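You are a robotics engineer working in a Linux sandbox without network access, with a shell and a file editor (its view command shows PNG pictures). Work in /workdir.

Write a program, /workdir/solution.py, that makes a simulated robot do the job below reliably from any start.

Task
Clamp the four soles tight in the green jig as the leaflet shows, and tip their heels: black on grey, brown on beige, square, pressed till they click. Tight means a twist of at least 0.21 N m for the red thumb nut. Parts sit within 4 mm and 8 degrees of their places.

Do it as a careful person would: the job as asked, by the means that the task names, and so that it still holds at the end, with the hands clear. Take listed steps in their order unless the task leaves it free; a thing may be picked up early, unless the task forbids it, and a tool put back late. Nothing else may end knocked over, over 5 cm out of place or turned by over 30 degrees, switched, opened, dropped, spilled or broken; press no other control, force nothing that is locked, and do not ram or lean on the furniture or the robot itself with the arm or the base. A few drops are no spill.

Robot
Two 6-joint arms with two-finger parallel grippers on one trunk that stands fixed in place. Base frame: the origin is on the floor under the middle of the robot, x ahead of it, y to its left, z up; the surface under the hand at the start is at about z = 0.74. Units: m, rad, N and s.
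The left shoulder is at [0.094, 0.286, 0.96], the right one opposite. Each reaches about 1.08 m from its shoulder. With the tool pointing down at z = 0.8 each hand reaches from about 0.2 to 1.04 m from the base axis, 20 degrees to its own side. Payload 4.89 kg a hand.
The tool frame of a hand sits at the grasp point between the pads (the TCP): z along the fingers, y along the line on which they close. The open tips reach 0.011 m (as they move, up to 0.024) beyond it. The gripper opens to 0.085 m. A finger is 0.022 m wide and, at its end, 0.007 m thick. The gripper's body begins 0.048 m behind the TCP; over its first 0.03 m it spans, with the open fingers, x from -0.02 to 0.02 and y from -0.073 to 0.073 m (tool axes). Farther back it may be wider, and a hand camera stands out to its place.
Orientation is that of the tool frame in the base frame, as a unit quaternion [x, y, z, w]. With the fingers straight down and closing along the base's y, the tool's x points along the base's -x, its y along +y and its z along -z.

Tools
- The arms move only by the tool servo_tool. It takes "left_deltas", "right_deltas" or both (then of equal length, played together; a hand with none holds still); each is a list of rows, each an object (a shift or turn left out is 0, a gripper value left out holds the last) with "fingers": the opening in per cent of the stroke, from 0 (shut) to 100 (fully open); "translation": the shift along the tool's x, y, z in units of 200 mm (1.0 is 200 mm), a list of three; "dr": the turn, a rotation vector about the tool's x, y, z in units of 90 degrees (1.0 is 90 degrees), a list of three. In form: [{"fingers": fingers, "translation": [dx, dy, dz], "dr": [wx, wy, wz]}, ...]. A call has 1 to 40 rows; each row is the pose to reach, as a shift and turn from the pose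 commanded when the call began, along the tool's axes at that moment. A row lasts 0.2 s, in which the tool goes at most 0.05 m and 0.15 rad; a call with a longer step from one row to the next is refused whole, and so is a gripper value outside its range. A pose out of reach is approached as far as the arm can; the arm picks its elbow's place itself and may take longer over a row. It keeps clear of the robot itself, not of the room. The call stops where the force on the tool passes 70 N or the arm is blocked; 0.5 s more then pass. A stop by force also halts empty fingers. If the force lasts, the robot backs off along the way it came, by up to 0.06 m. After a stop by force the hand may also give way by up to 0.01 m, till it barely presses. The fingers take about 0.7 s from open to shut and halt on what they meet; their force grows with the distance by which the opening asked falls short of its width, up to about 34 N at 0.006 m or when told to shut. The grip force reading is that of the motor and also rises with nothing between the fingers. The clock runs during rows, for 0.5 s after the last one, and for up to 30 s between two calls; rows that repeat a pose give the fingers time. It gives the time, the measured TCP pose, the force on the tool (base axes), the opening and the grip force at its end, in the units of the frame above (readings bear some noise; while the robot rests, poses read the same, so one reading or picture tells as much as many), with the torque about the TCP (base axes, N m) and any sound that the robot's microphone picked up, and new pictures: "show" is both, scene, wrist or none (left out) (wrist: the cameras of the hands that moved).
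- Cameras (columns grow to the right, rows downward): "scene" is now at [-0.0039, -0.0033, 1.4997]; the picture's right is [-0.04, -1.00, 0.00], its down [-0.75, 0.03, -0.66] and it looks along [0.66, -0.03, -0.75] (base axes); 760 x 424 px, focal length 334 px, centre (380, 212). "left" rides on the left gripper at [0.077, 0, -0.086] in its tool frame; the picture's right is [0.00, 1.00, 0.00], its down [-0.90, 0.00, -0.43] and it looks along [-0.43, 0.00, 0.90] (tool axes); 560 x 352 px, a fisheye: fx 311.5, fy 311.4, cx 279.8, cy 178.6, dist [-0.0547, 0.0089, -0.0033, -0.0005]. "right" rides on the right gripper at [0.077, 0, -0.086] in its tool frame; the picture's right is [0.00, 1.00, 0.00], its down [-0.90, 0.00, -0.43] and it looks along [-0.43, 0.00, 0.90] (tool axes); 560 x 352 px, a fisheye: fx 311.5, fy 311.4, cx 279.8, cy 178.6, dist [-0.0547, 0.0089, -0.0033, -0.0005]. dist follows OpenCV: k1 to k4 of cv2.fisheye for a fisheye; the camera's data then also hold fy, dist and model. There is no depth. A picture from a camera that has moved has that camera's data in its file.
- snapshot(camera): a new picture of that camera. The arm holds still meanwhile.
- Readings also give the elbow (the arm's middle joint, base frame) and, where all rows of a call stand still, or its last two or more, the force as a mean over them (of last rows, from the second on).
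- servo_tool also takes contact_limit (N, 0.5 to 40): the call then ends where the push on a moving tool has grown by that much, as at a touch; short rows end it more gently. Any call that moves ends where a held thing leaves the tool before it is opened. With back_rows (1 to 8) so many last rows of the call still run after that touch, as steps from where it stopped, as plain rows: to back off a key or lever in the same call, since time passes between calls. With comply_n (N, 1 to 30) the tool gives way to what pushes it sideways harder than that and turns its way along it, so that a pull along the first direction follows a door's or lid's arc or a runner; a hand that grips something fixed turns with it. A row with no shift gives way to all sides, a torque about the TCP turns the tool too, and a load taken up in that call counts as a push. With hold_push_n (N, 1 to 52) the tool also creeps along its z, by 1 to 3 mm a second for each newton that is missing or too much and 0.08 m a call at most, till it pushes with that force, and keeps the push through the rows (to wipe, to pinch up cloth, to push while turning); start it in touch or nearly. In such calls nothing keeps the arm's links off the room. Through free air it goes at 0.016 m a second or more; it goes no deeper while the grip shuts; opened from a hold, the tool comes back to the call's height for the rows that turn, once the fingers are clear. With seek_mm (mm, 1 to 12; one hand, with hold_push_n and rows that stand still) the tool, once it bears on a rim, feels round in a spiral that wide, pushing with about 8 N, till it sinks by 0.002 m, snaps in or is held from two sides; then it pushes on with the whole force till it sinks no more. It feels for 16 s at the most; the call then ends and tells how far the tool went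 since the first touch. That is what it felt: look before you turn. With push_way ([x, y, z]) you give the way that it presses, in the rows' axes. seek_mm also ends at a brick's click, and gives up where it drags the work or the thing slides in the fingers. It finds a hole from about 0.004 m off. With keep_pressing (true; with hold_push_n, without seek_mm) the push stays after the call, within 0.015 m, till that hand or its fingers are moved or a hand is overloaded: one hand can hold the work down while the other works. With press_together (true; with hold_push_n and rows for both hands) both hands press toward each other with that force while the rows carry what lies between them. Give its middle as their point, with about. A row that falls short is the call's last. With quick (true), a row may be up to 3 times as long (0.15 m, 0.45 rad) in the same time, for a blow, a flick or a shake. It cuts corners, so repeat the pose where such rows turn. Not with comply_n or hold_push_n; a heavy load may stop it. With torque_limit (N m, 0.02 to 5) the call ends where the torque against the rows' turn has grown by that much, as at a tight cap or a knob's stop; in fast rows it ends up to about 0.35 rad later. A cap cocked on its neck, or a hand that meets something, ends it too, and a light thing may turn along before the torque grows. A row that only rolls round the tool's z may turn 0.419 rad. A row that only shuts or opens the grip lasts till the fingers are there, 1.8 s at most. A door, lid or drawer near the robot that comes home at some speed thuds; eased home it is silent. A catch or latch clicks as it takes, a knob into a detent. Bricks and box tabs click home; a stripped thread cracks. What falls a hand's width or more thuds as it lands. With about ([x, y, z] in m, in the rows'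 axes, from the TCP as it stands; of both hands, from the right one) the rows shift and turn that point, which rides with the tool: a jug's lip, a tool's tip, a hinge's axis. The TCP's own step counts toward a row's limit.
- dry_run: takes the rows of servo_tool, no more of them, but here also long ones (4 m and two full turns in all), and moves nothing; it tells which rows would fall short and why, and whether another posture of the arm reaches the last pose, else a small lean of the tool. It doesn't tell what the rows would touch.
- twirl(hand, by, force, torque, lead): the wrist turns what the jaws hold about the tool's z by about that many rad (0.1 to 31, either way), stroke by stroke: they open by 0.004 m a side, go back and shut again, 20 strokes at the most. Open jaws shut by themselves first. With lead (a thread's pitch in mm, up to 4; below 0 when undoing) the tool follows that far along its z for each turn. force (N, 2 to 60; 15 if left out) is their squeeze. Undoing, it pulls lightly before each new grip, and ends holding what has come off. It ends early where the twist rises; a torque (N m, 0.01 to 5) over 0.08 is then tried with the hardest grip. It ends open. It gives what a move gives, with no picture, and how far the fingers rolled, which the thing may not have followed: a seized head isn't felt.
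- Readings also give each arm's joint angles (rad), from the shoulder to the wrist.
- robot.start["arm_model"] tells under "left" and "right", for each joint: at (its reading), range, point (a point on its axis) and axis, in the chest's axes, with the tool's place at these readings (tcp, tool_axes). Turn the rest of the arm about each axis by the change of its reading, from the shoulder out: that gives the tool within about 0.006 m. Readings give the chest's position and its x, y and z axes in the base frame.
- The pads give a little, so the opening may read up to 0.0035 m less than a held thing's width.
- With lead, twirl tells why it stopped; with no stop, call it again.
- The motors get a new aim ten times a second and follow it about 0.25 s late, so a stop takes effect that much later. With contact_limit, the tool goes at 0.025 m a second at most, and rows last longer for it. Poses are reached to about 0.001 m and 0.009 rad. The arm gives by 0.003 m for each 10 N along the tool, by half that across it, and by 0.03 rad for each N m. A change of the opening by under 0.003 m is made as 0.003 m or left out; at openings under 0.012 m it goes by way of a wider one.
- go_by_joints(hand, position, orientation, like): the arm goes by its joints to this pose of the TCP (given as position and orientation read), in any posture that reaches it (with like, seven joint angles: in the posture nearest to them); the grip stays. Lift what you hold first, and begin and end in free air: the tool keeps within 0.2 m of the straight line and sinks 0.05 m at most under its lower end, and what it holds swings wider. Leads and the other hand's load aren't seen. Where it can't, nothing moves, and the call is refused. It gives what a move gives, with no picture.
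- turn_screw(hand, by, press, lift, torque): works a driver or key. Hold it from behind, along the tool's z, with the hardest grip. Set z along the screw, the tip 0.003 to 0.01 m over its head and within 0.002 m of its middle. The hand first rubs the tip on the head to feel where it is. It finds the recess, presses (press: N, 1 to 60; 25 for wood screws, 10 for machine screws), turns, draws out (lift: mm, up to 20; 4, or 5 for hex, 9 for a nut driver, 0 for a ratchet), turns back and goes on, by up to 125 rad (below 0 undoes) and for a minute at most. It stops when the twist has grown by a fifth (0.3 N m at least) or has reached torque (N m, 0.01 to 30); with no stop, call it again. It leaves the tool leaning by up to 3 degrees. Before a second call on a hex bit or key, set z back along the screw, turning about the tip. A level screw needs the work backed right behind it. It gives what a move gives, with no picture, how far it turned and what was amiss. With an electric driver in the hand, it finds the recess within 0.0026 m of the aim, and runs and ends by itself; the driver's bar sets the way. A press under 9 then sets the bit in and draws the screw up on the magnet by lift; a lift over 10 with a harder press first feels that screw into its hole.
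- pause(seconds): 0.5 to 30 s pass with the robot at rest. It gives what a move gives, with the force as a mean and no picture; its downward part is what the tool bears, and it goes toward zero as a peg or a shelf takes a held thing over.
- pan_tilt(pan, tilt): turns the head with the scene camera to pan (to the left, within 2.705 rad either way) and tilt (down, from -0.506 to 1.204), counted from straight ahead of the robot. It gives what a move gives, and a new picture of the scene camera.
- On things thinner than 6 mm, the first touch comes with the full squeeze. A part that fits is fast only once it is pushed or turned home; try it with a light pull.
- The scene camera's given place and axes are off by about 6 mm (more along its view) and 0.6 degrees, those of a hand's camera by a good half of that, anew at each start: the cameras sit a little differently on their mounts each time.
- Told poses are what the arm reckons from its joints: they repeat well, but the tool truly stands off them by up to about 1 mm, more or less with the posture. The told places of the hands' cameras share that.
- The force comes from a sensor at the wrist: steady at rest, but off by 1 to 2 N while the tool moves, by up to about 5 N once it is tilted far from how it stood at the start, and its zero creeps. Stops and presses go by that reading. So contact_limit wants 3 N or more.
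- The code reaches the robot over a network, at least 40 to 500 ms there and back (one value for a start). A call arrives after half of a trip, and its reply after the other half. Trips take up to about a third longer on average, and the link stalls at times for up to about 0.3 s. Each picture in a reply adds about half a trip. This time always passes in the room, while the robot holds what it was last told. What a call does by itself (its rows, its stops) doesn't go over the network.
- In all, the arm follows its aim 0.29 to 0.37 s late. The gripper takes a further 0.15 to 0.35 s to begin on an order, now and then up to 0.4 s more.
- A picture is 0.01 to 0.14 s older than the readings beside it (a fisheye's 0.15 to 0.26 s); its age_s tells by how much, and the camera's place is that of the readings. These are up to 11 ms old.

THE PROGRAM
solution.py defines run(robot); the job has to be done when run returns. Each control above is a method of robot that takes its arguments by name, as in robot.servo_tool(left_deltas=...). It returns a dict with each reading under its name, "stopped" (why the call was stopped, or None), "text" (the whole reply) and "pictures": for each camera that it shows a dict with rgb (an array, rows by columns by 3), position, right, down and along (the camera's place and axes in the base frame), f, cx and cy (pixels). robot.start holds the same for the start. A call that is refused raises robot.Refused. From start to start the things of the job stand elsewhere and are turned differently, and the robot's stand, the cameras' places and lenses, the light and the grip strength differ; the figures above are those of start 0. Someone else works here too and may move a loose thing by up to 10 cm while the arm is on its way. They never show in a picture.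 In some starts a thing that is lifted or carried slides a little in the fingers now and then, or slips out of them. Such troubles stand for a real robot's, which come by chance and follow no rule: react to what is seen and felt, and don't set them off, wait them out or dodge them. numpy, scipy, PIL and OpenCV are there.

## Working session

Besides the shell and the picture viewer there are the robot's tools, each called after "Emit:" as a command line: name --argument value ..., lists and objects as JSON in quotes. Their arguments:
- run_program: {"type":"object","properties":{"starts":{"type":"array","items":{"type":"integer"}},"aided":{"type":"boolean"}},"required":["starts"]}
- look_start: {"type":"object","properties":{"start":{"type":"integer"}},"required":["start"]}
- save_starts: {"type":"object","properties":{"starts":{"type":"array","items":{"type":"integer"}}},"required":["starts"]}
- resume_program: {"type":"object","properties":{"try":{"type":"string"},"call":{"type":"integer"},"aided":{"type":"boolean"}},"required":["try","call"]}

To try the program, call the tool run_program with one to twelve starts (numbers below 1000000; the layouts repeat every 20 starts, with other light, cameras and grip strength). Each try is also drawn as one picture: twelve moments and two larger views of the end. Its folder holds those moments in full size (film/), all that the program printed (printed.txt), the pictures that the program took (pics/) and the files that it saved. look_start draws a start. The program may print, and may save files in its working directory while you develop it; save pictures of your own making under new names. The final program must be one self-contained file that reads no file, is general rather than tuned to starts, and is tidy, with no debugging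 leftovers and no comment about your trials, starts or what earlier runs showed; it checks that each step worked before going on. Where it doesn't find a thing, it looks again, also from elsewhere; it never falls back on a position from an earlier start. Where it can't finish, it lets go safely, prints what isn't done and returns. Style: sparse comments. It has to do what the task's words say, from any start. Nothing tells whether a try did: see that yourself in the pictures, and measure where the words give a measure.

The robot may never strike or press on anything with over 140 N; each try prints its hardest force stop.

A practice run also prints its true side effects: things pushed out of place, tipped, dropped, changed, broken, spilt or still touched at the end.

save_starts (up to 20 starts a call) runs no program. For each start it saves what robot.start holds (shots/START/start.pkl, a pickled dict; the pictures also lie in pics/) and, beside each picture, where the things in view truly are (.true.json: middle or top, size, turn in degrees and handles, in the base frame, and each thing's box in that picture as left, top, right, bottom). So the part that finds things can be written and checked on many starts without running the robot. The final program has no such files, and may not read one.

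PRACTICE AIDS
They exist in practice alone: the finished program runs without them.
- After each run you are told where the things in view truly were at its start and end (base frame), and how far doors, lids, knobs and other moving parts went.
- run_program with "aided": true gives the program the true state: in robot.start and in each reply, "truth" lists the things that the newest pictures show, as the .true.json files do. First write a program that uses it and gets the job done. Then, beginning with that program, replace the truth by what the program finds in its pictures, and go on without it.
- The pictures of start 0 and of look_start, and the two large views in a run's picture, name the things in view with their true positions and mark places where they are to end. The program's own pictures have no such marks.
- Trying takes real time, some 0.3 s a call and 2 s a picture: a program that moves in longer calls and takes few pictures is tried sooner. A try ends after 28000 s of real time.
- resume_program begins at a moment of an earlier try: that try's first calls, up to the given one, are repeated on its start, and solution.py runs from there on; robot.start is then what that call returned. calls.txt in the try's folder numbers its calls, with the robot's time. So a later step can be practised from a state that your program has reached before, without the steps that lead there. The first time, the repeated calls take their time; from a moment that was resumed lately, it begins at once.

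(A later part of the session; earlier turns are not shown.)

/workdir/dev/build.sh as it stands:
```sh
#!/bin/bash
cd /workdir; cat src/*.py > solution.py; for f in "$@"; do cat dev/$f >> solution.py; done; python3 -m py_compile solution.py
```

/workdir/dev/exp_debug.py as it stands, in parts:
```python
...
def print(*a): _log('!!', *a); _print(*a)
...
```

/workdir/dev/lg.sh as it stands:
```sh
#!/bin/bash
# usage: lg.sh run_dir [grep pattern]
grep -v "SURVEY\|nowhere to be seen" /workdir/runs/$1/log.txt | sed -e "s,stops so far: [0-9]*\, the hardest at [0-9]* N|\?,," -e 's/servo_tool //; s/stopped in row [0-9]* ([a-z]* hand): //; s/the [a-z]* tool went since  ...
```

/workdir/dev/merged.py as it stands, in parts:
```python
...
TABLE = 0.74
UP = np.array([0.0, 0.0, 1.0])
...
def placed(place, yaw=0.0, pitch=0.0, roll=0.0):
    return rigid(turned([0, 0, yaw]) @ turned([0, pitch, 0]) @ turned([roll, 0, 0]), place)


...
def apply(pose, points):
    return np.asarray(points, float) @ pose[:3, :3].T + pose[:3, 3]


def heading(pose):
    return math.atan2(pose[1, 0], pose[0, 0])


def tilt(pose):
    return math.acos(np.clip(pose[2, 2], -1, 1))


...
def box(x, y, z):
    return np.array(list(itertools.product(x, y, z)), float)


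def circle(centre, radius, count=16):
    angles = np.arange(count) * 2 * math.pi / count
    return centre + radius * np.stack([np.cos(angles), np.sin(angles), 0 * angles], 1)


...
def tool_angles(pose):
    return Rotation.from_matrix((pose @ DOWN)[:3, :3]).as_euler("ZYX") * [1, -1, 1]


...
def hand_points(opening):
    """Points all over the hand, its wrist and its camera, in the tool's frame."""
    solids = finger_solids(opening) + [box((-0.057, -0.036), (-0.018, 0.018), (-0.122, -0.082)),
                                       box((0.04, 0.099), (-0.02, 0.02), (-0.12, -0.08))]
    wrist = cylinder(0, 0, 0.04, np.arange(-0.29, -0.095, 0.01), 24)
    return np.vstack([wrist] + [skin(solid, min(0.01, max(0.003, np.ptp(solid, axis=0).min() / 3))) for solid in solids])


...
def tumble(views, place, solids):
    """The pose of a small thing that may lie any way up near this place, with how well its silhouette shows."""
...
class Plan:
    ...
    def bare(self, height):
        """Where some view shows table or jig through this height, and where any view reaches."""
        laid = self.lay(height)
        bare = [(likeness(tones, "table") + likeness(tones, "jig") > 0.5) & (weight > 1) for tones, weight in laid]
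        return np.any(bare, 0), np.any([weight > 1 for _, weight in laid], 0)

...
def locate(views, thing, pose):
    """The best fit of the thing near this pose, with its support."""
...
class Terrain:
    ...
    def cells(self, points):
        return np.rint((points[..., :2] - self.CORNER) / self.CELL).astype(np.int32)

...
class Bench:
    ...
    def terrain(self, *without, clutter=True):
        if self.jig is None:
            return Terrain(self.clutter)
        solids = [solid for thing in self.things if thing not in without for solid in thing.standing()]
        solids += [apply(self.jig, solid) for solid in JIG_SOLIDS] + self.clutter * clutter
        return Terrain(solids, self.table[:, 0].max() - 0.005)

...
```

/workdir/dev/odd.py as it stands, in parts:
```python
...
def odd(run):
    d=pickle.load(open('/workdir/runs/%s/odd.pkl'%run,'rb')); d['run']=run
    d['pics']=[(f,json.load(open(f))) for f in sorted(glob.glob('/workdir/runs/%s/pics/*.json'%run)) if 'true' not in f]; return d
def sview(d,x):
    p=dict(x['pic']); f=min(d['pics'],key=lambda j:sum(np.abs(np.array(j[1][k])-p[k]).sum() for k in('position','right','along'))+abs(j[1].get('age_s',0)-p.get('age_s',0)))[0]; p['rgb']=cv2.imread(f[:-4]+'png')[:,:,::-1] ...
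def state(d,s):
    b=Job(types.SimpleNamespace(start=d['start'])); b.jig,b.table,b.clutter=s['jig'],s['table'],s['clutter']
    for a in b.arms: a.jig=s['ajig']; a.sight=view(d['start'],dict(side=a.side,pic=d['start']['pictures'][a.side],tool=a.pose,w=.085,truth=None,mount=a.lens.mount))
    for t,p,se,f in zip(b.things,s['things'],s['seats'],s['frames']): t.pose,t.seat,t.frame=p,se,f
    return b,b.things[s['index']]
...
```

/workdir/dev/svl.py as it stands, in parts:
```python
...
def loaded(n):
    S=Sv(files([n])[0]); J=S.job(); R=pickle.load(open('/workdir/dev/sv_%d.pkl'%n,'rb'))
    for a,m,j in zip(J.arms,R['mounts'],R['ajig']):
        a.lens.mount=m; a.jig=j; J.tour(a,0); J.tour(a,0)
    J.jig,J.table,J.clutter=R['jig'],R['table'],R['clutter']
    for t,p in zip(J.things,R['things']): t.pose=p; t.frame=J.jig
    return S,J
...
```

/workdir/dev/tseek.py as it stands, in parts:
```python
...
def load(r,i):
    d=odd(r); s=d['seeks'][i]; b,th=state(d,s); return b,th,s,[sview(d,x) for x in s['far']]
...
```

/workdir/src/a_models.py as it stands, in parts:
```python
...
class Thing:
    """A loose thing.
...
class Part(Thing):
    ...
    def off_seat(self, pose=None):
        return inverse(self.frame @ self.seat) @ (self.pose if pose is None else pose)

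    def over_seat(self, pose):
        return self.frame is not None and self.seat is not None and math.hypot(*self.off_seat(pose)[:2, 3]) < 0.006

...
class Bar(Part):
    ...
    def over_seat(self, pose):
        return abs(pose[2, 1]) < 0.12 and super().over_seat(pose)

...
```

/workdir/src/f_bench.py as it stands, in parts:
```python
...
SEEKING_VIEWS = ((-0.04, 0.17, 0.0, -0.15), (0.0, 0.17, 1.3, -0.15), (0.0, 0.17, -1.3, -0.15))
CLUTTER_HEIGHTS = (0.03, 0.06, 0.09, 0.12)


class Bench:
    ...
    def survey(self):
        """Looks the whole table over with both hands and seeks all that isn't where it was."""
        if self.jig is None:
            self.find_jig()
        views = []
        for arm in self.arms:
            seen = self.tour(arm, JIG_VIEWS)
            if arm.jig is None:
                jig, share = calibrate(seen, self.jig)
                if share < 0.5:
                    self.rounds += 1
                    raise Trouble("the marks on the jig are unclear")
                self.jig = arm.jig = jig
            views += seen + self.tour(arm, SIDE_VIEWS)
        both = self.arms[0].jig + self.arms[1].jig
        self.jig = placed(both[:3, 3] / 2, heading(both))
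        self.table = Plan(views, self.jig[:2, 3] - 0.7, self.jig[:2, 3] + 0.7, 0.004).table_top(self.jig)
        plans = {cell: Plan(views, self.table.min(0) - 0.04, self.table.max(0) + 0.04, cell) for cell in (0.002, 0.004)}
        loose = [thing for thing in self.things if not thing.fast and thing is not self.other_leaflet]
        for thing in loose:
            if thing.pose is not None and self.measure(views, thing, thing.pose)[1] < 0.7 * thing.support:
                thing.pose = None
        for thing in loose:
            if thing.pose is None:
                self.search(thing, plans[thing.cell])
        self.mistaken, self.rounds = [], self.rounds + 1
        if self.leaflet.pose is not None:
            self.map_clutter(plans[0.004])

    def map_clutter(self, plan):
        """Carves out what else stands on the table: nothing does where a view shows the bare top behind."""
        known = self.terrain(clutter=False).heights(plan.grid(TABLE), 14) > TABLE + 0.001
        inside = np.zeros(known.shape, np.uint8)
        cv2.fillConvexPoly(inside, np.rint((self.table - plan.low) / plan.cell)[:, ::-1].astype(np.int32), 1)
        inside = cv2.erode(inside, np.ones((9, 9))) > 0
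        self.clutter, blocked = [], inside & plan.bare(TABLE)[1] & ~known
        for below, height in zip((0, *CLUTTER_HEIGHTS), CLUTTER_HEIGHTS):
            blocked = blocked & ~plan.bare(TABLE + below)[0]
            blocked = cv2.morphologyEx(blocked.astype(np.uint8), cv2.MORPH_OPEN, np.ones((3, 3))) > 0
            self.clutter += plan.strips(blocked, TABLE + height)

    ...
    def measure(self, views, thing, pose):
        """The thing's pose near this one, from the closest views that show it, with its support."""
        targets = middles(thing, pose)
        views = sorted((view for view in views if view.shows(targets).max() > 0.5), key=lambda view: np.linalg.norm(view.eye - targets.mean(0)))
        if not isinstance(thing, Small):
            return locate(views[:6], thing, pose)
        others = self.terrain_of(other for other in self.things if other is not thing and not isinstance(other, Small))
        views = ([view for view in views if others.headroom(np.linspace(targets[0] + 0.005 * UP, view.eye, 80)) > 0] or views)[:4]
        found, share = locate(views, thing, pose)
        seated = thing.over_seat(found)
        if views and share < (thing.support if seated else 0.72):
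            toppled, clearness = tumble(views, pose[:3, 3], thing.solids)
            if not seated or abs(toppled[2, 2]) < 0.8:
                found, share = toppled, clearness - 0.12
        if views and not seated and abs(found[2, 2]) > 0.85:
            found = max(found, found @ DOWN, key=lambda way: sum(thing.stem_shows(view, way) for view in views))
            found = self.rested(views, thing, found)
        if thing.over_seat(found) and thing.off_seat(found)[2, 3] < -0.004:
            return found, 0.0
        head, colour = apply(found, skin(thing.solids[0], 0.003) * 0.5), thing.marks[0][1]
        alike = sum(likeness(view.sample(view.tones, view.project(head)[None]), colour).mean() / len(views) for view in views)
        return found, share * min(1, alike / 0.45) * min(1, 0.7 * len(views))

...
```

```bash
cd /workdir && dev/lg.sh 043_start585 . 200 | head -42
```

```text
[0 0s] PUT black tip [0.68 0.2536 0.7658] cpu 1
[3 1719s] saw black tip q0.42 [0.6736 0.2536 0.7586] yaw -0 tilt 96.9 moved 9.6 TRUE err [-43.4 11.6 -34.7] yaw 0.0 tilt 0
[5 1727s] saw black tip q0.42 [0.6744 0.2592 0.769] yaw -11 tilt 65.5 moved 8.5 TRUE err [-54. 16.4 -27.5] yaw -10.6 tilt 0
[5 1727s] SEEK black tip [0.68 0.2536 0.7658]
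[8 1744s] found [0.6716 0.1744 0.7908] tilt 89
[10 1766s] saw black tip q0.03 [0.668 0.182 0.7804] yaw 105 tilt 85.4 moved 13.4 TRUE err [-54.4 29.2 -23.1] yaw -4.0 tilt 56
[10 1766s] SEEK black tip [0.6716 0.1744 0.7908]
[13 1780s] found [0.6732 0.1464 0.7804] tilt 93
[15 1802s] saw black tip q0.33 [0.6712 0.156 0.7864] yaw 14 tilt 99.2 moved 11.5 TRUE err [-46.8 9. -15.6] yaw -4.9 tilt 56
[15 1802s] SEEK black tip [0.6732 0.1464 0.7804]
[18 1816s] found [0.6372 0.164 0.7728] tilt 128
[18 1816s] !! Trying to set a black tip on the right grey sole: the black tip is not to be made out.
[18 1816s] PUT black tip [0.6372 0.164 0.7728] cpu 51
[20 1838s] saw black tip q0.48 [0.6452 0.1732 0.7716] yaw 17 tilt 70.0 moved 12.3 TRUE err [-84.4 26.2 -33.5] yaw -1.8 tilt 56
[22 1845s] saw black tip q0.36 [0.6416 0.172 0.7788] yaw -24 tilt 66.1 moved 10.9 TRUE err [-87.8 25. -26.6] yaw -42.5 tilt 56
[22 1845s] SEEK black tip [0.6372 0.164 0.7728]
[25 1860s] !! Trying to set a black tip on the right grey sole: the black tip is gone.
[44 1950s] PUT black tip [0.7288 0.1484 0.807] cpu 77
[47 1971s] saw black tip q0.54 [0.7287 0.1481 0.8064] yaw 10 tilt 36.9 moved 0.6 seat [4.3 0.6 5.3] 10.3 TRUE err [1.2 0.3 -1.4] yaw -8.6 tilt 56
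[47 1971s] take left [0.7322 0.1493 0.8276] [0.19 -0.5 -0.03] 0.028 -> [0.7145 0.1475 0.8256] [0. 0.15 0.] 0.028 True
[50 1980s] held w 0.0181 off [0.3 0.6 0.]
[53 1986s] hover off [0.1 -0.3 14.3] w 0.0181 
[54 1990s] {'cl': 3} left [0.7146 0.1471 0.8303] F [0.9, 0.5, -0.3] w 0.0181 touch
[55 1991s] {'cl': 6} left [0.7147 0.1471 0.8303] F [0.9, 0.2, -0.3] w 0.0181 touch
[56 1999s] {'push': 10, 'seek_mm': 3} left [0.7214 0.1475 0.8272] F [-0.5, 0.5, 0.8] w 0.0181 went: [0.0064, 0.0004, -0.0031]|sank
[57 2000s] {'cl': 3} left [0.7215 0.1475 0.8276] F [0.9, 0.2, 0.3] w 0.0181 touch
[61 2009s] saw black tip q0.71 [0.7286 0.1476 0.8076] yaw 1 tilt 0.0 moved 2.6 seat [4.2 0. 6.5] 0.6 TRUE err [1.6 0.6 -2.4] yaw 0.7 tilt 16
[61 2009s] PUT black tip [0.7286 0.1476 0.8076] cpu 83
[63 2015s] saw black tip q0.73 [0.7284 0.1475 0.8086] yaw -1 tilt 8.4 moved 1.0 seat [4. -0.1 7.5] -1.7 TRUE err [0.5 0.4 -1.3] yaw -1.5 tilt 16
[63 2015s] PRESS black tip [0.7284 0.1475 0.8086] cpu 84
[69 2025s] {'cl': 3} left [0.7277 0.1472 0.8382] F [1.9, 0.9, 0.0] w 0.0 touch
[70 2028s] {'push': 20} left [0.7268 0.1464 0.8303] F [-9.2, 0.2, 18.9] w 0.0 
[71 2030s] {'push': 30} left [0.7271 0.1466 0.8258] F [-12.6, 0.8, 29.4] w 0.0 heard: snap
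[74 2038s] saw black tip q0.71 [0.7249 0.1475 0.7998] yaw 1 tilt 0.0 moved 3.7 seat [0.5 -0.1 -1.3] 0.6 TRUE err [-0.1 0.5 -0.2] yaw -0.3 tilt 0
[74 2038s] PUT brown tip [0.3576 0.0992 0.7542] cpu 84
[76 2045s] saw left beige sole q0.92 [0.6182 0.0535 0.752] yaw -0 tilt 0.4 moved 0.2 seat [-0.3 0.8 0.] -0.1 TRUE err [0.2 0.7 0.] yaw -0.1 tilt 0
[78 2052s] saw brown tip q0.78 [0.3575 0.1003 0.7542] yaw 89 tilt 0.0 moved 1.0 TRUE err [0.5 0.3 -0.8] yaw -0.7 tilt 1
[78 2052s] take left [0.3575 0.1003 0.7731] [-0.01 0. -0.] 0.028 -> [0.7233 0.0532 0.8253] [-0. 0.01 0.] 0.028 True
[82 2060s] held w 0.0181 off [0.4 0.1 0.]
[88 2079s] hover off [0.4 -0.2 13.7] w 0.0181 
[89 2083s] {'cl': 3} left [0.7238 0.0528 0.8286] F [1.3, 0.6, 0.6] w 0.0181 touch
[90 2085s] {'cl': 6} left [0.724 0.0529 0.8277] F [1.5, 0.4, -0.3] w 0.0181 touch
```

```bash
cd /workdir && python3 - <<'EOF'
import sys; sys.path.insert(0,'/workdir/dev'); from ed import *
sub('f_bench.py','''        if views and share < (thing.support if seated else 0.72):
''','''        if views and share < 0.72:
''')
sub('f_bench.py','''            if not seated or abs(toppled[2, 2]) < 0.8:
''','''            if not seated or abs(toppled[2, 2]) < 0.8 and clearness - 0.12 > share:
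''')
EOF
dev/build.sh; cd dev; cat > /tmp/f.py <<'EOF'
import sys; sys.path.insert(0,'/workdir/dev')
from tseek import *
d=odd('043_start585')
for i,s in enumerate(d['seeks'][:4]):
    b,th,s,views=load('043_start585',i); seat=th.frame@th.seat@placed(th.proud*UP); Q,q=b.measure(views,th,seat); print('seek',s['at'],q,th.off_seat(Q)[:3,3],np.degrees(tilt(Q)),locate(views,th,seat)[1],tumble(views,seat[:3,3],th.solids)[1])
def one(r):
    cv2.setNumThreads(1); d=odd(r); out=[]
    for s in d['shots']:
        b,th=state(d,s)
        if not isinstance(th,Small) or not th.over_seat(s['pose']) or s['q']>.72: continue
        views=[sview(d,x) for x in s['views']]; Q,q=b.measure(views,th,s['prior']); T,c=tumble(views,s['prior'][:3,3],th.solids)
        out.append((r,s['views'][-1]['call'],th.name,s['q'],q,np.degrees(tilt(s['pose'])),np.degrees(tilt(Q)),c,np.degrees(tilt(T)),th.off_seat(s['pose'])[2,3]))
    return out
runs=[r.split('/')[-2] for p in ('030*','033*','040*','042*','043*') for r in sorted(glob.glob('/workdir/runs/%s/odd.pkl'%p))]
with mp.Pool(2) as p: R=sum(p.map(one,runs,1),[])
print(len(R))
for x in R:
    if abs(x[3]-x[4])>.03 or 37<x[8]<143 or x[4]<.55: print('%s:%d %s q %.2f -> %.2f tilt %.0f -> %.0f | tumble %.2f tilt %.0f z %.4f'%x)
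EOF
export OMP_NUM_THREADS=1 OPENBLAS_NUM_THREADS=1; time python3 /tmp/f.py
```

```text
seek [0.68  0.254] 0.44602525 [ 0.005 -0.     0.004] 59.09056039189767 0.4728976467069626 0.321149
seek [0.68  0.254] 0.44115552 [0.004 0.    0.005] 58.783214669086185 0.5275093242939062 0.2826003
seek [0.68  0.254] 0.43100113 [0.001 0.003 0.013] 62.59967439237991 0.5125289955152974 0.29307678
seek [0.68  0.254] 0.43126196 [0.    0.004 0.014] 62.59967439237991 0.463791154311678 0.29470456
64
040_start565:313 black tip q 0.30 -> 0.00 tilt 0 -> 51 | tumble 0.65 tilt 51 z -0.0079
040_start565:460 brown tip q 0.33 -> 0.00 tilt 150 -> 150 | tumble 0.66 tilt 30 z -0.0090
040_start570:281 red nut q 0.00 -> 0.00 tilt 4 -> 53 | tumble 0.46 tilt 53 z 0.0063
042_start571:319 black tip q 0.41 -> 0.00 tilt 0 -> 0 | tumble 0.61 tilt 49 z -0.0064
042_start571:321 black tip q 0.40 -> 0.36 tilt 0 -> 85 | tumble 0.65 tilt 85 z -0.0056
042_start571:326 black tip q 0.12 -> 0.00 tilt 0 -> 0 | tumble 0.69 tilt 17 z -0.0082
042_start571:332 black tip q 0.10 -> 0.00 tilt 0 -> 0 | tumble 0.55 tilt 30 z -0.0048
042_start571:357 black tip q 0.41 -> 0.00 tilt 0 -> 0 | tumble 0.63 tilt 47 z -0.0060
042_start571:359 black tip q 0.44 -> 0.00 tilt 0 -> 0 | tumble 0.66 tilt 23 z -0.0049
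042_start598:378 black tip q 0.27 -> 0.00 tilt 0 -> 138 | tumble 0.60 tilt 138 z -0.0069
043_start585:47 black tip q 0.54 -> 0.60 tilt 37 -> 56 | tumble 0.72 tilt 56 z 0.0053
real	1m37.657s
user	3m1.818s
sys	0m0.720s
```

```bash
cd /workdir/dev && cat > /tmp/g.py <<'EOF'
import sys; sys.path.insert(0,'/workdir/dev')
from tseek import *
d=odd('042_start591'); s=[s for s in d['shots'] if s['views'][-1]['call']==426][0]; b,th=state(d,s)
T=b.terrain()
for x in s['views']: print(x['tool'][:3,3],tool_angles(x['tool']))
print('other',b.other_leaflet.pose[:3,3],heading(b.other_leaflet.pose))
H=T.grown[0][350:1100,1300:1900]; im=cv2.applyColorMap(np.clip((H-TABLE)/.2*255,0,255).astype(np.uint8),cv2.COLORMAP_JET)
for p in apply(s['views'][-1]['tool'],hand_points(.085))[::9]:
    c=T.cells(p); cv2.circle(im,(int(c[1]-1300),int(c[0]-350)),1,(255,255,255))
im=im[::-1,::-1]
sk=[k for k in d['seeks'] if k['far'][-1]['call']==424][0]
ims=[sview(d,x).rgb.astype(np.uint8)[::-1,::-1,::-1] for x in [sk['far'][0],s['views'][-1]]]
out=np.hstack([im,np.vstack(ims+[np.zeros((46,560,3),np.uint8)])]); cv2.imwrite('/workdir/v/m.png',out)
seen={}
for sh in d['shots']:
    for x in sh['views']:
        for t in x['truth'] or []:
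            if t['centre'][1]>.6: seen[t['name']+str(np.round(t['centre'],2))]=t
for k,t in seen.items(): print(k,t.get('size'),t['yaw'])
EOF
python3 /tmp/g.py
```

```text
[0.698 0.763 0.831] [ 1.106  0.001 -0.003]
[0.709 0.742 0.831] [ 2.062 -0.035 -0.004]
other [0.928 0.906 0.74 ] 0.0003740061268780316
water coupling[0.74 0.62 0.77] [0.017, 0.017, 0.035] 90.0
copper sprue bush[0.8  0.62 0.76] [0.022, 0.022, 0.033] -90.0
seat core[0.65 0.62 0.75] [0.048, 0.048, 0.016] -90.0
drilled holder[0.8  0.62 0.75] [0.044, 0.164, 0.026] -90.0
guide pillar[0.86 0.62 0.79] [0.014, 0.014, 0.096] -90.0
cavity block[0.65 0.7  0.77] [0.029, 0.054, 0.052] -90.0
brass thumb nut[0.63 0.79 0.75] [0.03, 0.03, 0.019] 90.0
cavity block[0.75 0.7  0.77] [0.029, 0.054, 0.052] 90.0
core pin[0.63 0.86 0.76] [0.016, 0.016, 0.036] -90.0
brass locking block[0.85 0.7  0.76] [0.014, 0.054, 0.042] -90.0
mould cover plate[0.86 0.9  0.75] [0.286, 0.052, 0.016] -90.0
```

View /workdir/v/m.png

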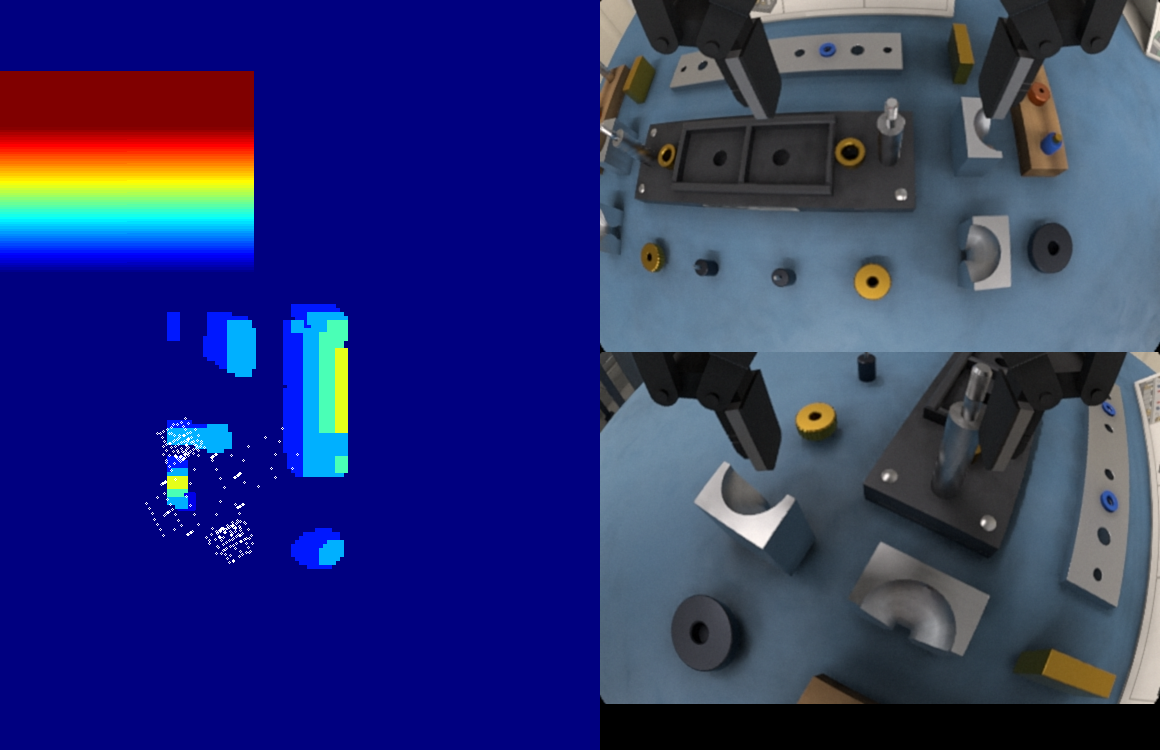

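```bash
cd /workdir && python3 - <<'EOF'
import sys; sys.path.insert(0,'/workdir/dev'); from ed import *
sub('f_bench.py','''CLUTTER_HEIGHTS = (0.03, 0.06, 0.09, 0.12)
''','''CLUTTER_HEIGHTS = (0.03, 0.06, 0.09, 0.12)
MAPPED = 0.7
''')
sub('f_bench.py','self.jig[:2, 3] - 0.7, self.jig[:2, 3] + 0.7, 0.004)','self.jig[:2, 3] - MAPPED, self.jig[:2, 3] + MAPPED, 0.004)')
sub('f_bench.py','''        self.clutter, blocked = [], inside & plan.bare(TABLE)[1] & ~known
''','''        self.clutter = [apply(self.jig, box((-1, 1), (side * (MAPPED - 0.03), side * 2), (0, 0.15))) for side in (1, -1)]
        blocked = inside & plan.bare(TABLE)[1] & ~known
''')
EOF
dev/build.sh exp_debug.py exp_ch.py exp_slip.py; cat dev/exp_ch.py; echo '_CHANCE = dict(Sole=0.15, Bar=0.3, Nut=.5, Tip=.8); _HIGH = .3' > dev/exp_ch.py;  dev/build.sh exp_debug.py exp_ch.py exp_slip.py
```

```text
_CHANCE = dict(Sole=0, Bar=0, Nut=.9, Tip=.7); _HIGH = .5
```

Emit:
run_program --starts '[591,580,583,587,589,592,593,595]'

```text
start 591: the program ran to its end; ended at 2304 s after 666 calls; force stops 0; side effects: none; picture: runs/044_start591/film.png
truly, at the start (base frame, m): left grey sandal sole middle [0.701, 0.365, 0.763], turned -179.0 degrees; right grey sandal sole middle [0.696, -0.164, 0.763], turned 179.0 degrees; left beige sandal sole middle [0.74, 0.508, 0.763], turned 1.0 degrees; right beige sandal sole middle [0.718, -0.268, 0.763], turned -179.0 degrees; clamp bar middle [0.902, 0.132, 0.747], turned -92.0 degrees; red thumb nut middle [0.902, 0.4, 0.749], turned 18.0 degrees; red thumb nut middle [0.899, 0.341, 0.749], turned 84.0 degrees; black peg tip middle [0.91, 0.098, 0.762], turned 8.0 degrees; black peg tip middle [0.987, -0.242, 0.748], turned -3.0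 degrees; brown peg tip middle [0.846, 0.061, 0.76], turned -127.0 degrees; brown peg tip middle [0.749, -0.344, 0.748], turned -119.0 degrees; seat core middle [0.65, 0.625, 0.748], turned -90.0 degrees; water coupling middle [0.745, 0.625, 0.772], turned 90.0 degrees; cavity block middle [0.65, 0.702, 0.766], turned -90.0 degrees
truly, at the end (base frame, m): left grey sandal sole middle [0.719, 0.244, 0.775], turned 180.0 degrees; right grey sandal sole middle [0.719, 0.147, 0.775], turned -180.0 degrees; left beige sandal sole middle [0.718, 0.054, 0.775], turned 179.0 degrees; right beige sandal sole middle [0.718, -0.044, 0.775], turned -180.0 degrees; clamp bar middle [0.758, 0.1, 0.773], turned -90.0 degrees; red thumb nut middle [0.758, 0.195, 0.789], turned 175.0 degrees; red thumb nut middle [0.758, 0.005, 0.789], turned -3.0 degrees; black peg tip middle [0.824, 0.243, 0.795], turned 180.0 degrees; black peg tip middle [0.824, 0.148, 0.794], turned 91.0 degrees; brown peg tip middle [0.823, -0.043, 0.794], turned 0.0 degrees; brown peg tip middle [0.824, 0.052, 0.794], turned 179.0 degrees; seat core middle [0.65, 0.625, 0.748], turned -90.0 degrees; cavity block middle [0.65, 0.702, 0.766], turned -90.0 degrees; brass thumb nut middle [0.63, 0.79, 0.749], turned 90.0 degrees; water coupling middle [0.745, 0.625, 0.772], turned 90.0 degrees; core pin middle [0.63, 0.865, 0.758], turned -90.0 degrees
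Trying to put the left grey sole in its place: the left grey sole slipped out.
Trying to put the left beige sole in its place: the left beige sole slipped out.
Trying to put the clamp bar in its place: the clamp bar slipped out.
Trying to put the red nut in its place: the red nut slipped out.
Trying to put the red nut in its place: the red nut slipped out.
Trying to set a black tip on the left grey sole: the black tip slipped out.
Trying to set a black tip on the right grey sole: the black tip slipped out.
Trying to set a brown tip on the left beige sole: the brown tip slipped out.
The soles are clamped and the heels are tipped.

start 580: the program ran to its end; ended at 1854 s after 494 calls; force stops 0; side effects: none; picture: runs/044_start580/film.png
truly, at the start (base frame, m): left grey sandal sole middle [0.618, 0.263, 0.763], turned -178.0 degrees; right grey sandal sole middle [0.618, -0.263, 0.763], turned 179.0 degrees; left beige sandal sole middle [0.618, 0.369, 0.763], turned 179.0 degrees; right beige sandal sole middle [0.561, -0.402, 0.763], turned 180.0 degrees; clamp bar middle [0.792, 0.123, 0.747], turned 90.0 degrees; red thumb nut middle [0.814, 0.35, 0.749], turned -23.0 degrees; red thumb nut middle [0.628, 0.453, 0.749], turned 167.0 degrees; black peg tip middle [0.806, -0.231, 0.748], turned 64.0 degrees; black peg tip middle [0.862, -0.427, 0.748], turned -114.0 degrees; brown peg tip middle [0.904, -0.268, 0.748], turned -102.0 degrees; brown peg tip middle [0.571, -0.046, 0.76], turned 11.0 degrees; water coupling middle [0.645, 0.525, 0.772], turned 90.0 degrees; seat core middle [0.55, 0.525, 0.748], turned -90.0 degrees; copper sprue bush middle [0.7, 0.525, 0.762], turned -90.0 degrees; cavity block middle [0.55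, 0.602, 0.766], turned -90.0 degrees; drilled holder middle [0.705, 0.525, 0.753], turned -90.0 degrees
truly, at the end (base frame, m): left grey sandal sole middle [0.619, 0.143, 0.775], turned 180.0 degrees; right grey sandal sole middle [0.618, 0.046, 0.775], turned 180.0 degrees; left beige sandal sole middle [0.619, -0.046, 0.775], turned -180.0 degrees; right beige sandal sole middle [0.619, -0.144, 0.775], turned 180.0 degrees; clamp bar middle [0.658, 0.0, 0.773], turned 90.0 degrees; red thumb nut middle [0.658, 0.095, 0.789], turned 72.0 degrees; red thumb nut middle [0.658, -0.095, 0.789], turned 115.0 degrees; black peg tip middle [0.724, 0.047, 0.794], turned 180.0 degrees; black peg tip middle [0.725, 0.142, 0.794], turned 89.0 degrees; brown peg tip middle [0.725, -0.143, 0.794], turned 180.0 degrees; brown peg tip middle [0.725, -0.047, 0.795], turned 0.0 degrees; cavity block middle [0.55, 0.602, 0.766], turned -90.0 degrees; brass thumb nut middle [0.53, 0.69, 0.749], turned 90.0 degrees; seat core middle [0.55, 0.525, 0.748], turned -90.0 degrees; core pin middle [0.53, 0.765, 0.758], turned -90.0 degrees; water coupling middle [0.645, 0.525, 0.772], turned 90.0 degrees
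Trying to put the clamp bar in its place: the clamp bar slipped out.
Trying to put the red nut in its place: the red nut wasn't caught.
Trying to put the red nut in its place: the red nut slipped out.
Trying to set a black tip on the left grey sole: the black tip slipped out.
Trying to set a black tip on the right grey sole: the black tip slipped out.
The soles are clamped and the heels are tipped.

start 583: the program ran to its end; ended at 2127 s after 602 calls; force stops 0; side effects: none; picture: runs/044_start583/film.png
truly, at the start (base frame, m): left grey sandal sole middle [0.631, 0.213, 0.763], turned -180.0 degrees; right grey sandal sole middle [0.641, -0.312, 0.763], turned 180.0 degrees; left beige sandal sole middle [0.639, 0.343, 0.763], turned 172.0 degrees; right beige sandal sole middle [0.569, -0.444, 0.763], turned 175.0 degrees; clamp bar middle [0.791, -0.04, 0.747], turned -89.0 degrees; red thumb nut middle [0.952, 0.238, 0.749], turned 81.0 degrees; red thumb nut middle [0.829, 0.229, 0.749], turned 104.0 degrees; black peg tip middle [0.602, -0.157, 0.76], turned 102.0 degrees; black peg tip middle [0.869, -0.347, 0.748], turned 81.0 degrees; brown peg tip middle [0.772, -0.398, 0.748], turned 6.0 degrees; brown peg tip middle [0.887, -0.459, 0.748], turned 27.0 degrees; tip holder middle [0.805, -0.365, 0.753], turned -90.0 degrees; water coupling middle [0.645, 0.475, 0.772], turned 90.0 degrees; guide pillar middle [0.765, 0.475, 0.792], turned -90.0 degrees; copper sprue bush middle [0.7, 0.475, 0.762], turned -90.0 degrees; drilled holder middle [0.705, 0.475, 0.753], turned -90.0 degrees
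truly, at the end (base frame, m): left grey sandal sole middle [0.618, 0.094, 0.775], turned -180.0 degrees; right grey sandal sole middle [0.618, -0.004, 0.775], turned -180.0 degrees; left beige sandal sole middle [0.618, -0.096, 0.775], turned -180.0 degrees; right beige sandal sole middle [0.619, -0.193, 0.775], turned 180.0 degrees; clamp bar middle [0.658, -0.05, 0.773], turned -90.0 degrees; red thumb nut middle [0.658, -0.145, 0.789], turned 90.0 degrees; red thumb nut middle [0.658, 0.045, 0.789], turned -169.0 degrees; black peg tip middle [0.723, -0.003, 0.794], turned 4.0 degrees; black peg tip middle [0.723, 0.094, 0.794], turned 91.0 degrees; brown peg tip middle [0.723, -0.096, 0.794], turned -179.0 degrees; cavity block middle [0.55, 0.552, 0.766], turned -90.0 degrees; brass thumb nut middle [0.53, 0.64, 0.749], turned 90.0 degrees; core pin middle [0.53, 0.715, 0.758], turned -90.0 degrees; seat core middle [0.55, 0.475, 0.748], turned -90.0 degrees; cavity block middle [0.65, 0.552, 0.766], turned 90.0 degrees; water coupling middle [0.645, 0.475, 0.772], turned 90.0 degrees
Trying to put the left grey sole in its place: the left grey sole wasn't caught.
Trying to put the left beige sole in its place: the left beige sole slipped out.
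Trying to put the clamp bar in its place: the clamp bar slipped out.
Trying to put the red nut in its place: the red nut slipped out.
Trying to set a black tip on the left grey sole: the black tip slipped out.
Trying to set a black tip on the right grey sole: the black tip slipped out.
Trying to set a brown tip on the left beige sole: the brown tip slipped out.
Trying to set a brown tip on the right beige sole: the brown tip slipped out.
The soles are clamped and the heels are tipped.

start 587: the program ran to its end; ended at 2039 s after 564 calls; force stops 0; side effects: none; picture: runs/044_start587/film.png
truly, at the start (base frame, m): left grey sandal sole middle [0.618, 0.213, 0.763], turned -178.0 degrees; right grey sandal sole middle [0.618, -0.313, 0.763], turned 179.0 degrees; left beige sandal sole middle [0.592, 0.342, 0.763], turned 172.0 degrees; right beige sandal sole middle [0.608, -0.422, 0.763], turned 178.0 degrees; clamp bar middle [0.802, -0.06, 0.747], turned -92.0 degrees; red thumb nut middle [0.786, 0.229, 0.749], turned -131.0 degrees; red thumb nut middle [0.83, 0.3, 0.749], turned -76.0 degrees; black peg tip middle [0.791, -0.25, 0.748], turned 117.0 degrees; black peg tip middle [0.719, -0.104, 0.76], turned -144.0 degrees; brown peg tip middle [0.776, -0.511, 0.748], turned -64.0 degrees; brown peg tip middle [0.848, -0.286, 0.748], turned 42.0 degrees; seat core middle [0.55, 0.475, 0.748], turned -90.0 degrees; water coupling middle [0.645, 0.475, 0.772], turned 90.0 degrees; tip holder middle [0.805, -0.365, 0.753], turned -90.0 degrees; tipping leaflet middle [0.937, -0.05, 0.873], turned -90.0 degrees; copper sprue bush middle [0.7, 0.475, 0.762], turned -90.0 degrees
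truly, at the end (base frame, m): left grey sandal sole middle [0.619, 0.093, 0.775], turned -180.0 degrees; right grey sandal sole middle [0.618, -0.003, 0.775], turned -180.0 degrees; left beige sandal sole middle [0.618, -0.097, 0.775], turned 180.0 degrees; right beige sandal sole middle [0.618, -0.194, 0.775], turned 180.0 degrees; clamp bar middle [0.657, -0.05, 0.773], turned -90.0 degrees; red thumb nut middle [0.658, -0.145, 0.789], turned -148.0 degrees; red thumb nut middle [0.658, 0.045, 0.789], turned -107.0 degrees; black peg tip middle [0.723, -0.001, 0.794], turned 90.0 degrees; black peg tip middle [0.725, 0.092, 0.794], turned 90.0 degrees; brown peg tip middle [0.723, -0.098, 0.794], turned -89.0 degrees; cavity block middle [0.55, 0.552, 0.766], turned -90.0 degrees; brass thumb nut middle [0.53, 0.64, 0.749], turned 90.0 degrees; core pin middle [0.53, 0.715, 0.758], turned -90.0 degrees; seat core middle [0.55, 0.475, 0.748], turned -90.0 degrees; cavity block middle [0.65, 0.552, 0.766], turned 90.0 degrees; water coupling middle [0.645, 0.475, 0.772], turned 90.0 degrees
Trying to put the right beige sole in its place: the right beige sole slipped out.
Trying to put the clamp bar in its place: the clamp bar slipped out.
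Trying to put the clamp bar in its place: the clamp bar slipped out.
Trying to set a black tip on the left grey sole: the black tip slipped out.
Trying to set a black tip on the left grey sole: the black tip is not to be made out.
Trying to set a black tip on the left grey sole: the black tip slipped out.
Trying to set a brown tip on the left beige sole: the brown tip slipped out.
Trying to set a brown tip on the right beige sole: the brown tip slipped out.
The soles are clamped and the heels are tipped.

start 589: the program ran to its end; ended at 2298 s after 603 calls; force stops 0; side effects: none; picture: runs/044_start589/film.png
truly, at the start (base frame, m): left grey sandal sole middle [0.609, 0.217, 0.763], turned 179.0 degrees; right grey sandal sole middle [0.599, -0.319, 0.763], turned 173.0 degrees; left beige sandal sole middle [0.859, 0.354, 0.763], turned -12.0 degrees; right beige sandal sole middle [0.544, -0.485, 0.763], turned 13.0 degrees; clamp bar middle [0.798, -0.047, 0.747], turned -91.0 degrees; red thumb nut middle [0.773, 0.181, 0.749], turned 108.0 degrees; red thumb nut middle [0.833, 0.248, 0.749], turned 4.0 degrees; black peg tip middle [0.832, -0.188, 0.752], turned 174.0 degrees; black peg tip middle [0.741, -0.198, 0.76], turned -156.0 degrees; brown peg tip middle [0.682, -0.059, 0.76], turned -121.0 degrees; brown peg tip middle [0.853, -0.449, 0.748], turned 79.0 degrees; tip holder middle [0.805, -0.365, 0.753], turned -90.0 degrees; water coupling middle [0.645, 0.475, 0.772], turned 90.0 degrees; tipping leaflet middle [0.937, -0.05, 0.873], turned -90.0 degrees; copper sprue bush middle [0.7, 0.475, 0.762], turned -90.0 degrees; guide pillar middle [0.765, 0.475, 0.792], turned -90.0 degrees
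truly, at the end (base frame, m): left grey sandal sole middle [0.618, 0.093, 0.775], turned -180.0 degrees; right grey sandal sole middle [0.618, -0.003, 0.775], turned -180.0 degrees; left beige sandal sole middle [0.618, -0.097, 0.775], turned -180.0 degrees; right beige sandal sole middle [0.619, -0.194, 0.775], turned -179.0 degrees; clamp bar middle [0.657, -0.049, 0.773], turned -90.0 degrees; red thumb nut middle [0.658, 0.045, 0.789], turned 90.0 degrees; red thumb nut middle [0.658, -0.145, 0.789], turned -86.0 degrees; black peg tip middle [0.724, -0.002, 0.794], turned 1.0 degrees; black peg tip middle [0.724, 0.093, 0.794], turned -177.0 degrees; brown peg tip middle [0.724, -0.098, 0.794], turned -178.0 degrees; brown peg tip middle [0.725, -0.192, 0.794], turned 86.0 degrees; cavity block middle [0.55, 0.552, 0.766], turned -90.0 degrees; brass thumb nut middle [0.53, 0.64, 0.749], turned 90.0 degrees; core pin middle [0.53, 0.715, 0.758], turned -90.0 degrees; seat core middle [0.55, 0.475, 0.748], turned -90.0 degrees; cavity block middle [0.65, 0.552, 0.766], turned 90.0 degrees
Trying to put the left beige sole in its place: the left beige sole slipped out.
Trying to put the red nut in its place: the red nut slipped out.
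Trying to set a black tip on the left grey sole: the black tip slipped out.
Trying to set a black tip on the right grey sole: the black tip wasn't caught.
Trying to set a black tip on the right grey sole: the black tip wasn't caught.
Trying to set a black tip on the right grey sole: the black tip slipped out.
Trying to set a brown tip on the left beige sole: the brown tip slipped out.
Trying to set a brown tip on the left beige sole: the brown tip doesn't go in.
Trying to set a brown tip on the right beige sole: the brown tip slipped out.
Trying to set a brown tip on the right beige sole: the brown tip slipped out.
The soles are clamped and the heels are tipped.

start 592: the program ran to its end; ended at 2299 s after 583 calls; force stops 0; side effects: none; picture: runs/044_start592/film.png
truly, at the start (base frame, m): left grey sandal sole middle [0.718, 0.413, 0.763], turned -178.0 degrees; right grey sandal sole middle [0.718, -0.113, 0.763], turned 179.0 degrees; left beige sandal sole middle [0.718, 0.519, 0.763], turned 179.0 degrees; right beige sandal sole middle [0.638, -0.249, 0.763], turned 177.0 degrees; clamp bar middle [0.9, 0.15, 0.747], turned -90.0 degrees; red thumb nut middle [0.964, 0.457, 0.749], turned -153.0 degrees; red thumb nut middle [0.726, 0.599, 0.749], turned 90.0 degrees; black peg tip middle [0.809, 0.071, 0.76], turned -97.0 degrees; black peg tip middle [0.739, 0.161, 0.76], turned -86.0 degrees; brown peg tip middle [0.954, -0.099, 0.748], turned -128.0 degrees; brown peg tip middle [0.669, -0.002, 0.76], turned 158.0 degrees; tip holder middle [0.905, -0.165, 0.753], turned -90.0 degrees
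truly, at the end (base frame, m): left grey sandal sole middle [0.718, 0.294, 0.775], turned -180.0 degrees; right grey sandal sole middle [0.718, 0.197, 0.775], turned -180.0 degrees; left beige sandal sole middle [0.719, 0.104, 0.775], turned 180.0 degrees; right beige sandal sole middle [0.719, 0.006, 0.775], turned -180.0 degrees; clamp bar middle [0.758, 0.15, 0.773], turned -90.0 degrees; red thumb nut middle [0.758, 0.055, 0.789], turned -177.0 degrees; red thumb nut middle [0.758, 0.245, 0.789], turned 63.0 degrees; black peg tip middle [0.823, 0.293, 0.794], turned -90.0 degrees; black peg tip middle [0.824, 0.198, 0.794], turned -90.0 degrees; brown peg tip middle [0.824, 0.102, 0.794], turned -1.0 degrees; brown peg tip middle [0.795, 0.011, 0.769], turned 163.0 degrees; seat core middle [0.65, 0.675, 0.748], turned -90.0 degrees; cavity block middle [0.65, 0.752, 0.766], turned -90.0 degrees; water coupling middle [0.745, 0.675, 0.772], turned 90.0 degrees; cavity block middle [0.75, 0.752, 0.766], turned 90.0 degrees
Trying to set a black tip on the left grey sole: the black tip slipped out.
Trying to set a brown tip on the left beige sole: the brown tip slipped out.
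Trying to set a brown tip on the right beige sole: the brown tip slipped out.
Trying to set a brown tip on the right beige sole: the brown tip is gone.
Trying to set a brown tip on the right beige sole: the brown tip wasn't caught.
Trying to set a brown tip on the right beige sole: the brown tip wasn't caught.
Trying to set a brown tip on the right beige sole: the brown tip is gone.
Not done: find the brown tip; set a brown tip on the right beige sole.

start 593: the program ran to its end; ended at 1820 s after 504 calls; force stops 0; side effects: none; picture: runs/044_start593/film.png
truly, at the start (base frame, m): left grey sandal sole middle [0.612, 0.339, 0.763], turned 178.0 degrees; right grey sandal sole middle [0.608, -0.207, 0.763], turned 177.0 degrees; left beige sandal sole middle [0.697, 0.463, 0.763], turned 5.0 degrees; right beige sandal sole middle [0.633, -0.351, 0.763], turned -5.0 degrees; clamp bar middle [0.851, 0.033, 0.747], turned -90.0 degrees; red thumb nut middle [0.888, 0.412, 0.749], turned 134.0 degrees; red thumb nut middle [0.884, 0.353, 0.749], turned 95.0 degrees; black peg tip middle [0.831, -0.37, 0.748], turned 59.0 degrees; black peg tip middle [0.84, -0.058, 0.762], turned 136.0 degrees; brown peg tip middle [0.931, -0.196, 0.76], turned -25.0 degrees; brown peg tip middle [0.881, -0.286, 0.748], turned -85.0 degrees; water coupling middle [0.695, 0.575, 0.772], turned 90.0 degrees; seat core middle [0.6, 0.575, 0.748], turned -90.0 degrees; copper sprue bush middle [0.75, 0.575, 0.762], turned -90.0 degrees; drilled holder middle [0.755, 0.575, 0.753], turned -90.0 degrees; guide pillar middle [0.815, 0.575, 0.792], turned -90.0 degrees
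truly, at the end (base frame, m): left grey sandal sole middle [0.669, 0.194, 0.775], turned -180.0 degrees; right grey sandal sole middle [0.668, 0.097, 0.775], turned -180.0 degrees; left beige sandal sole middle [0.668, 0.004, 0.775], turned -180.0 degrees; right beige sandal sole middle [0.668, -0.094, 0.775], turned 180.0 degrees; clamp bar middle [0.708, 0.051, 0.773], turned -90.0 degrees; red thumb nut middle [0.708, 0.145, 0.789], turned 104.0 degrees; red thumb nut middle [0.708, -0.045, 0.789], turned -61.0 degrees; black peg tip middle [0.775, 0.193, 0.795], turned 0.0 degrees; black peg tip middle [0.773, 0.099, 0.794], turned 90.0 degrees; brown peg tip middle [0.773, -0.093, 0.794], turned -90.0 degrees; brown peg tip middle [0.773, 0.004, 0.794], turned -179.0 degrees; cavity block middle [0.6, 0.652, 0.766], turned -90.0 degrees; seat core middle [0.6, 0.575, 0.748], turned -90.0 degrees; brass thumb nut middle [0.58, 0.74, 0.749], turned 90.0 degrees; water coupling middle [0.695, 0.575, 0.772], turned 90.0 degrees; core pin middle [0.58, 0.815, 0.758], turned -90.0 degrees
Trying to put the left grey sole in its place: the left grey sole slipped out.
Trying to put the right grey sole in its place: the right grey sole slipped out.
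Trying to put the clamp bar in its place: the clamp bar slipped out.
Trying to put the red nut in its place: the red nut slipped out.
Trying to set a black tip on the left grey sole: the black tip slipped out.
Trying to set a black tip on the right grey sole: the black tip slipped out.
Trying to set a brown tip on the left beige sole: the brown tip slipped out.
The soles are clamped and the heels are tipped.

start 595: the program ran to its end; ended at 1934 s after 543 calls; force stops 0; side effects: none; picture: runs/044_start595/film.png
truly, at the start (base frame, m): left grey sandal sole middle [0.591, 0.128, 0.763], turned 173.0 degrees; right grey sandal sole middle [0.609, -0.407, 0.763], turned 178.0 degrees; left beige sandal sole middle [0.566, 0.265, 0.763], turned 1.0 degrees; right beige sandal sole middle [0.553, -0.525, 0.763], turned 177.0 degrees; clamp bar middle [0.797, -0.082, 0.747], turned 95.0 degrees; red thumb nut middle [0.897, 0.159, 0.749], turned 134.0 degrees; red thumb nut middle [0.805, 0.279, 0.749], turned 90.0 degrees; black peg tip middle [0.671, -0.197, 0.76], turned 153.0 degrees; black peg tip middle [0.727, -0.224, 0.76], turned 96.0 degrees; brown peg tip middle [0.901, -0.534, 0.748], turned -34.0 degrees; brown peg tip middle [0.777, -0.283, 0.748], turned 178.0 degrees; water coupling middle [0.645, 0.375, 0.772], turned 90.0 degrees; guide pillar middle [0.765, 0.375, 0.792], turned -90.0 degrees; copper sprue bush middle [0.7, 0.375, 0.762], turned -90.0 degrees; drilled holder middle [0.705, 0.375, 0.753], turned -90.0 degrees; cavity block middle [0.65, 0.452, 0.766], turned 90.0 degrees
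truly, at the end (base frame, m): left grey sandal sole middle [0.619, -0.006, 0.775], turned -179.0 degrees; right grey sandal sole middle [0.618, -0.104, 0.775], turned 180.0 degrees; left beige sandal sole middle [0.619, -0.196, 0.775], turned 180.0 degrees; right beige sandal sole middle [0.618, -0.294, 0.775], turned 180.0 degrees; clamp bar middle [0.659, -0.151, 0.773], turned 90.0 degrees; red thumb nut middle [0.658, -0.245, 0.789], turned 115.0 degrees; red thumb nut middle [0.658, -0.055, 0.789], turned 72.0 degrees; black peg tip middle [0.725, -0.007, 0.794], turned -180.0 degrees; black peg tip middle [0.724, -0.103, 0.794], turned 0.0 degrees; brown peg tip middle [0.723, -0.293, 0.794], turned -89.0 degrees; core pin middle [0.53, 0.615, 0.758], turned -90.0 degrees; brass thumb nut middle [0.53, 0.54, 0.749], turned 90.0 degrees; cavity block middle [0.55, 0.452, 0.766], turned -90.0 degrees; cavity block middle [0.65, 0.452, 0.766], turned 90.0 degrees; seat core middle [0.55, 0.375, 0.748], turned -90.0 degrees; water coupling middle [0.645, 0.375, 0.772], turned 90.0 degrees
Trying to put the right grey sole in its place: the right grey sole slipped out.
Trying to put the right beige sole in its place: the right beige sole slipped out.
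Trying to put the red nut in its place: the red nut slipped out.
Trying to put the red nut in its place: the red nut slipped out.
Trying to set a black tip on the right grey sole: the black tip slipped out.
Trying to set a brown tip on the left beige sole: the brown tip slipped out.
Trying to set a brown tip on the right beige sole: the brown tip slipped out.
The soles are clamped and the heels are tipped.
```

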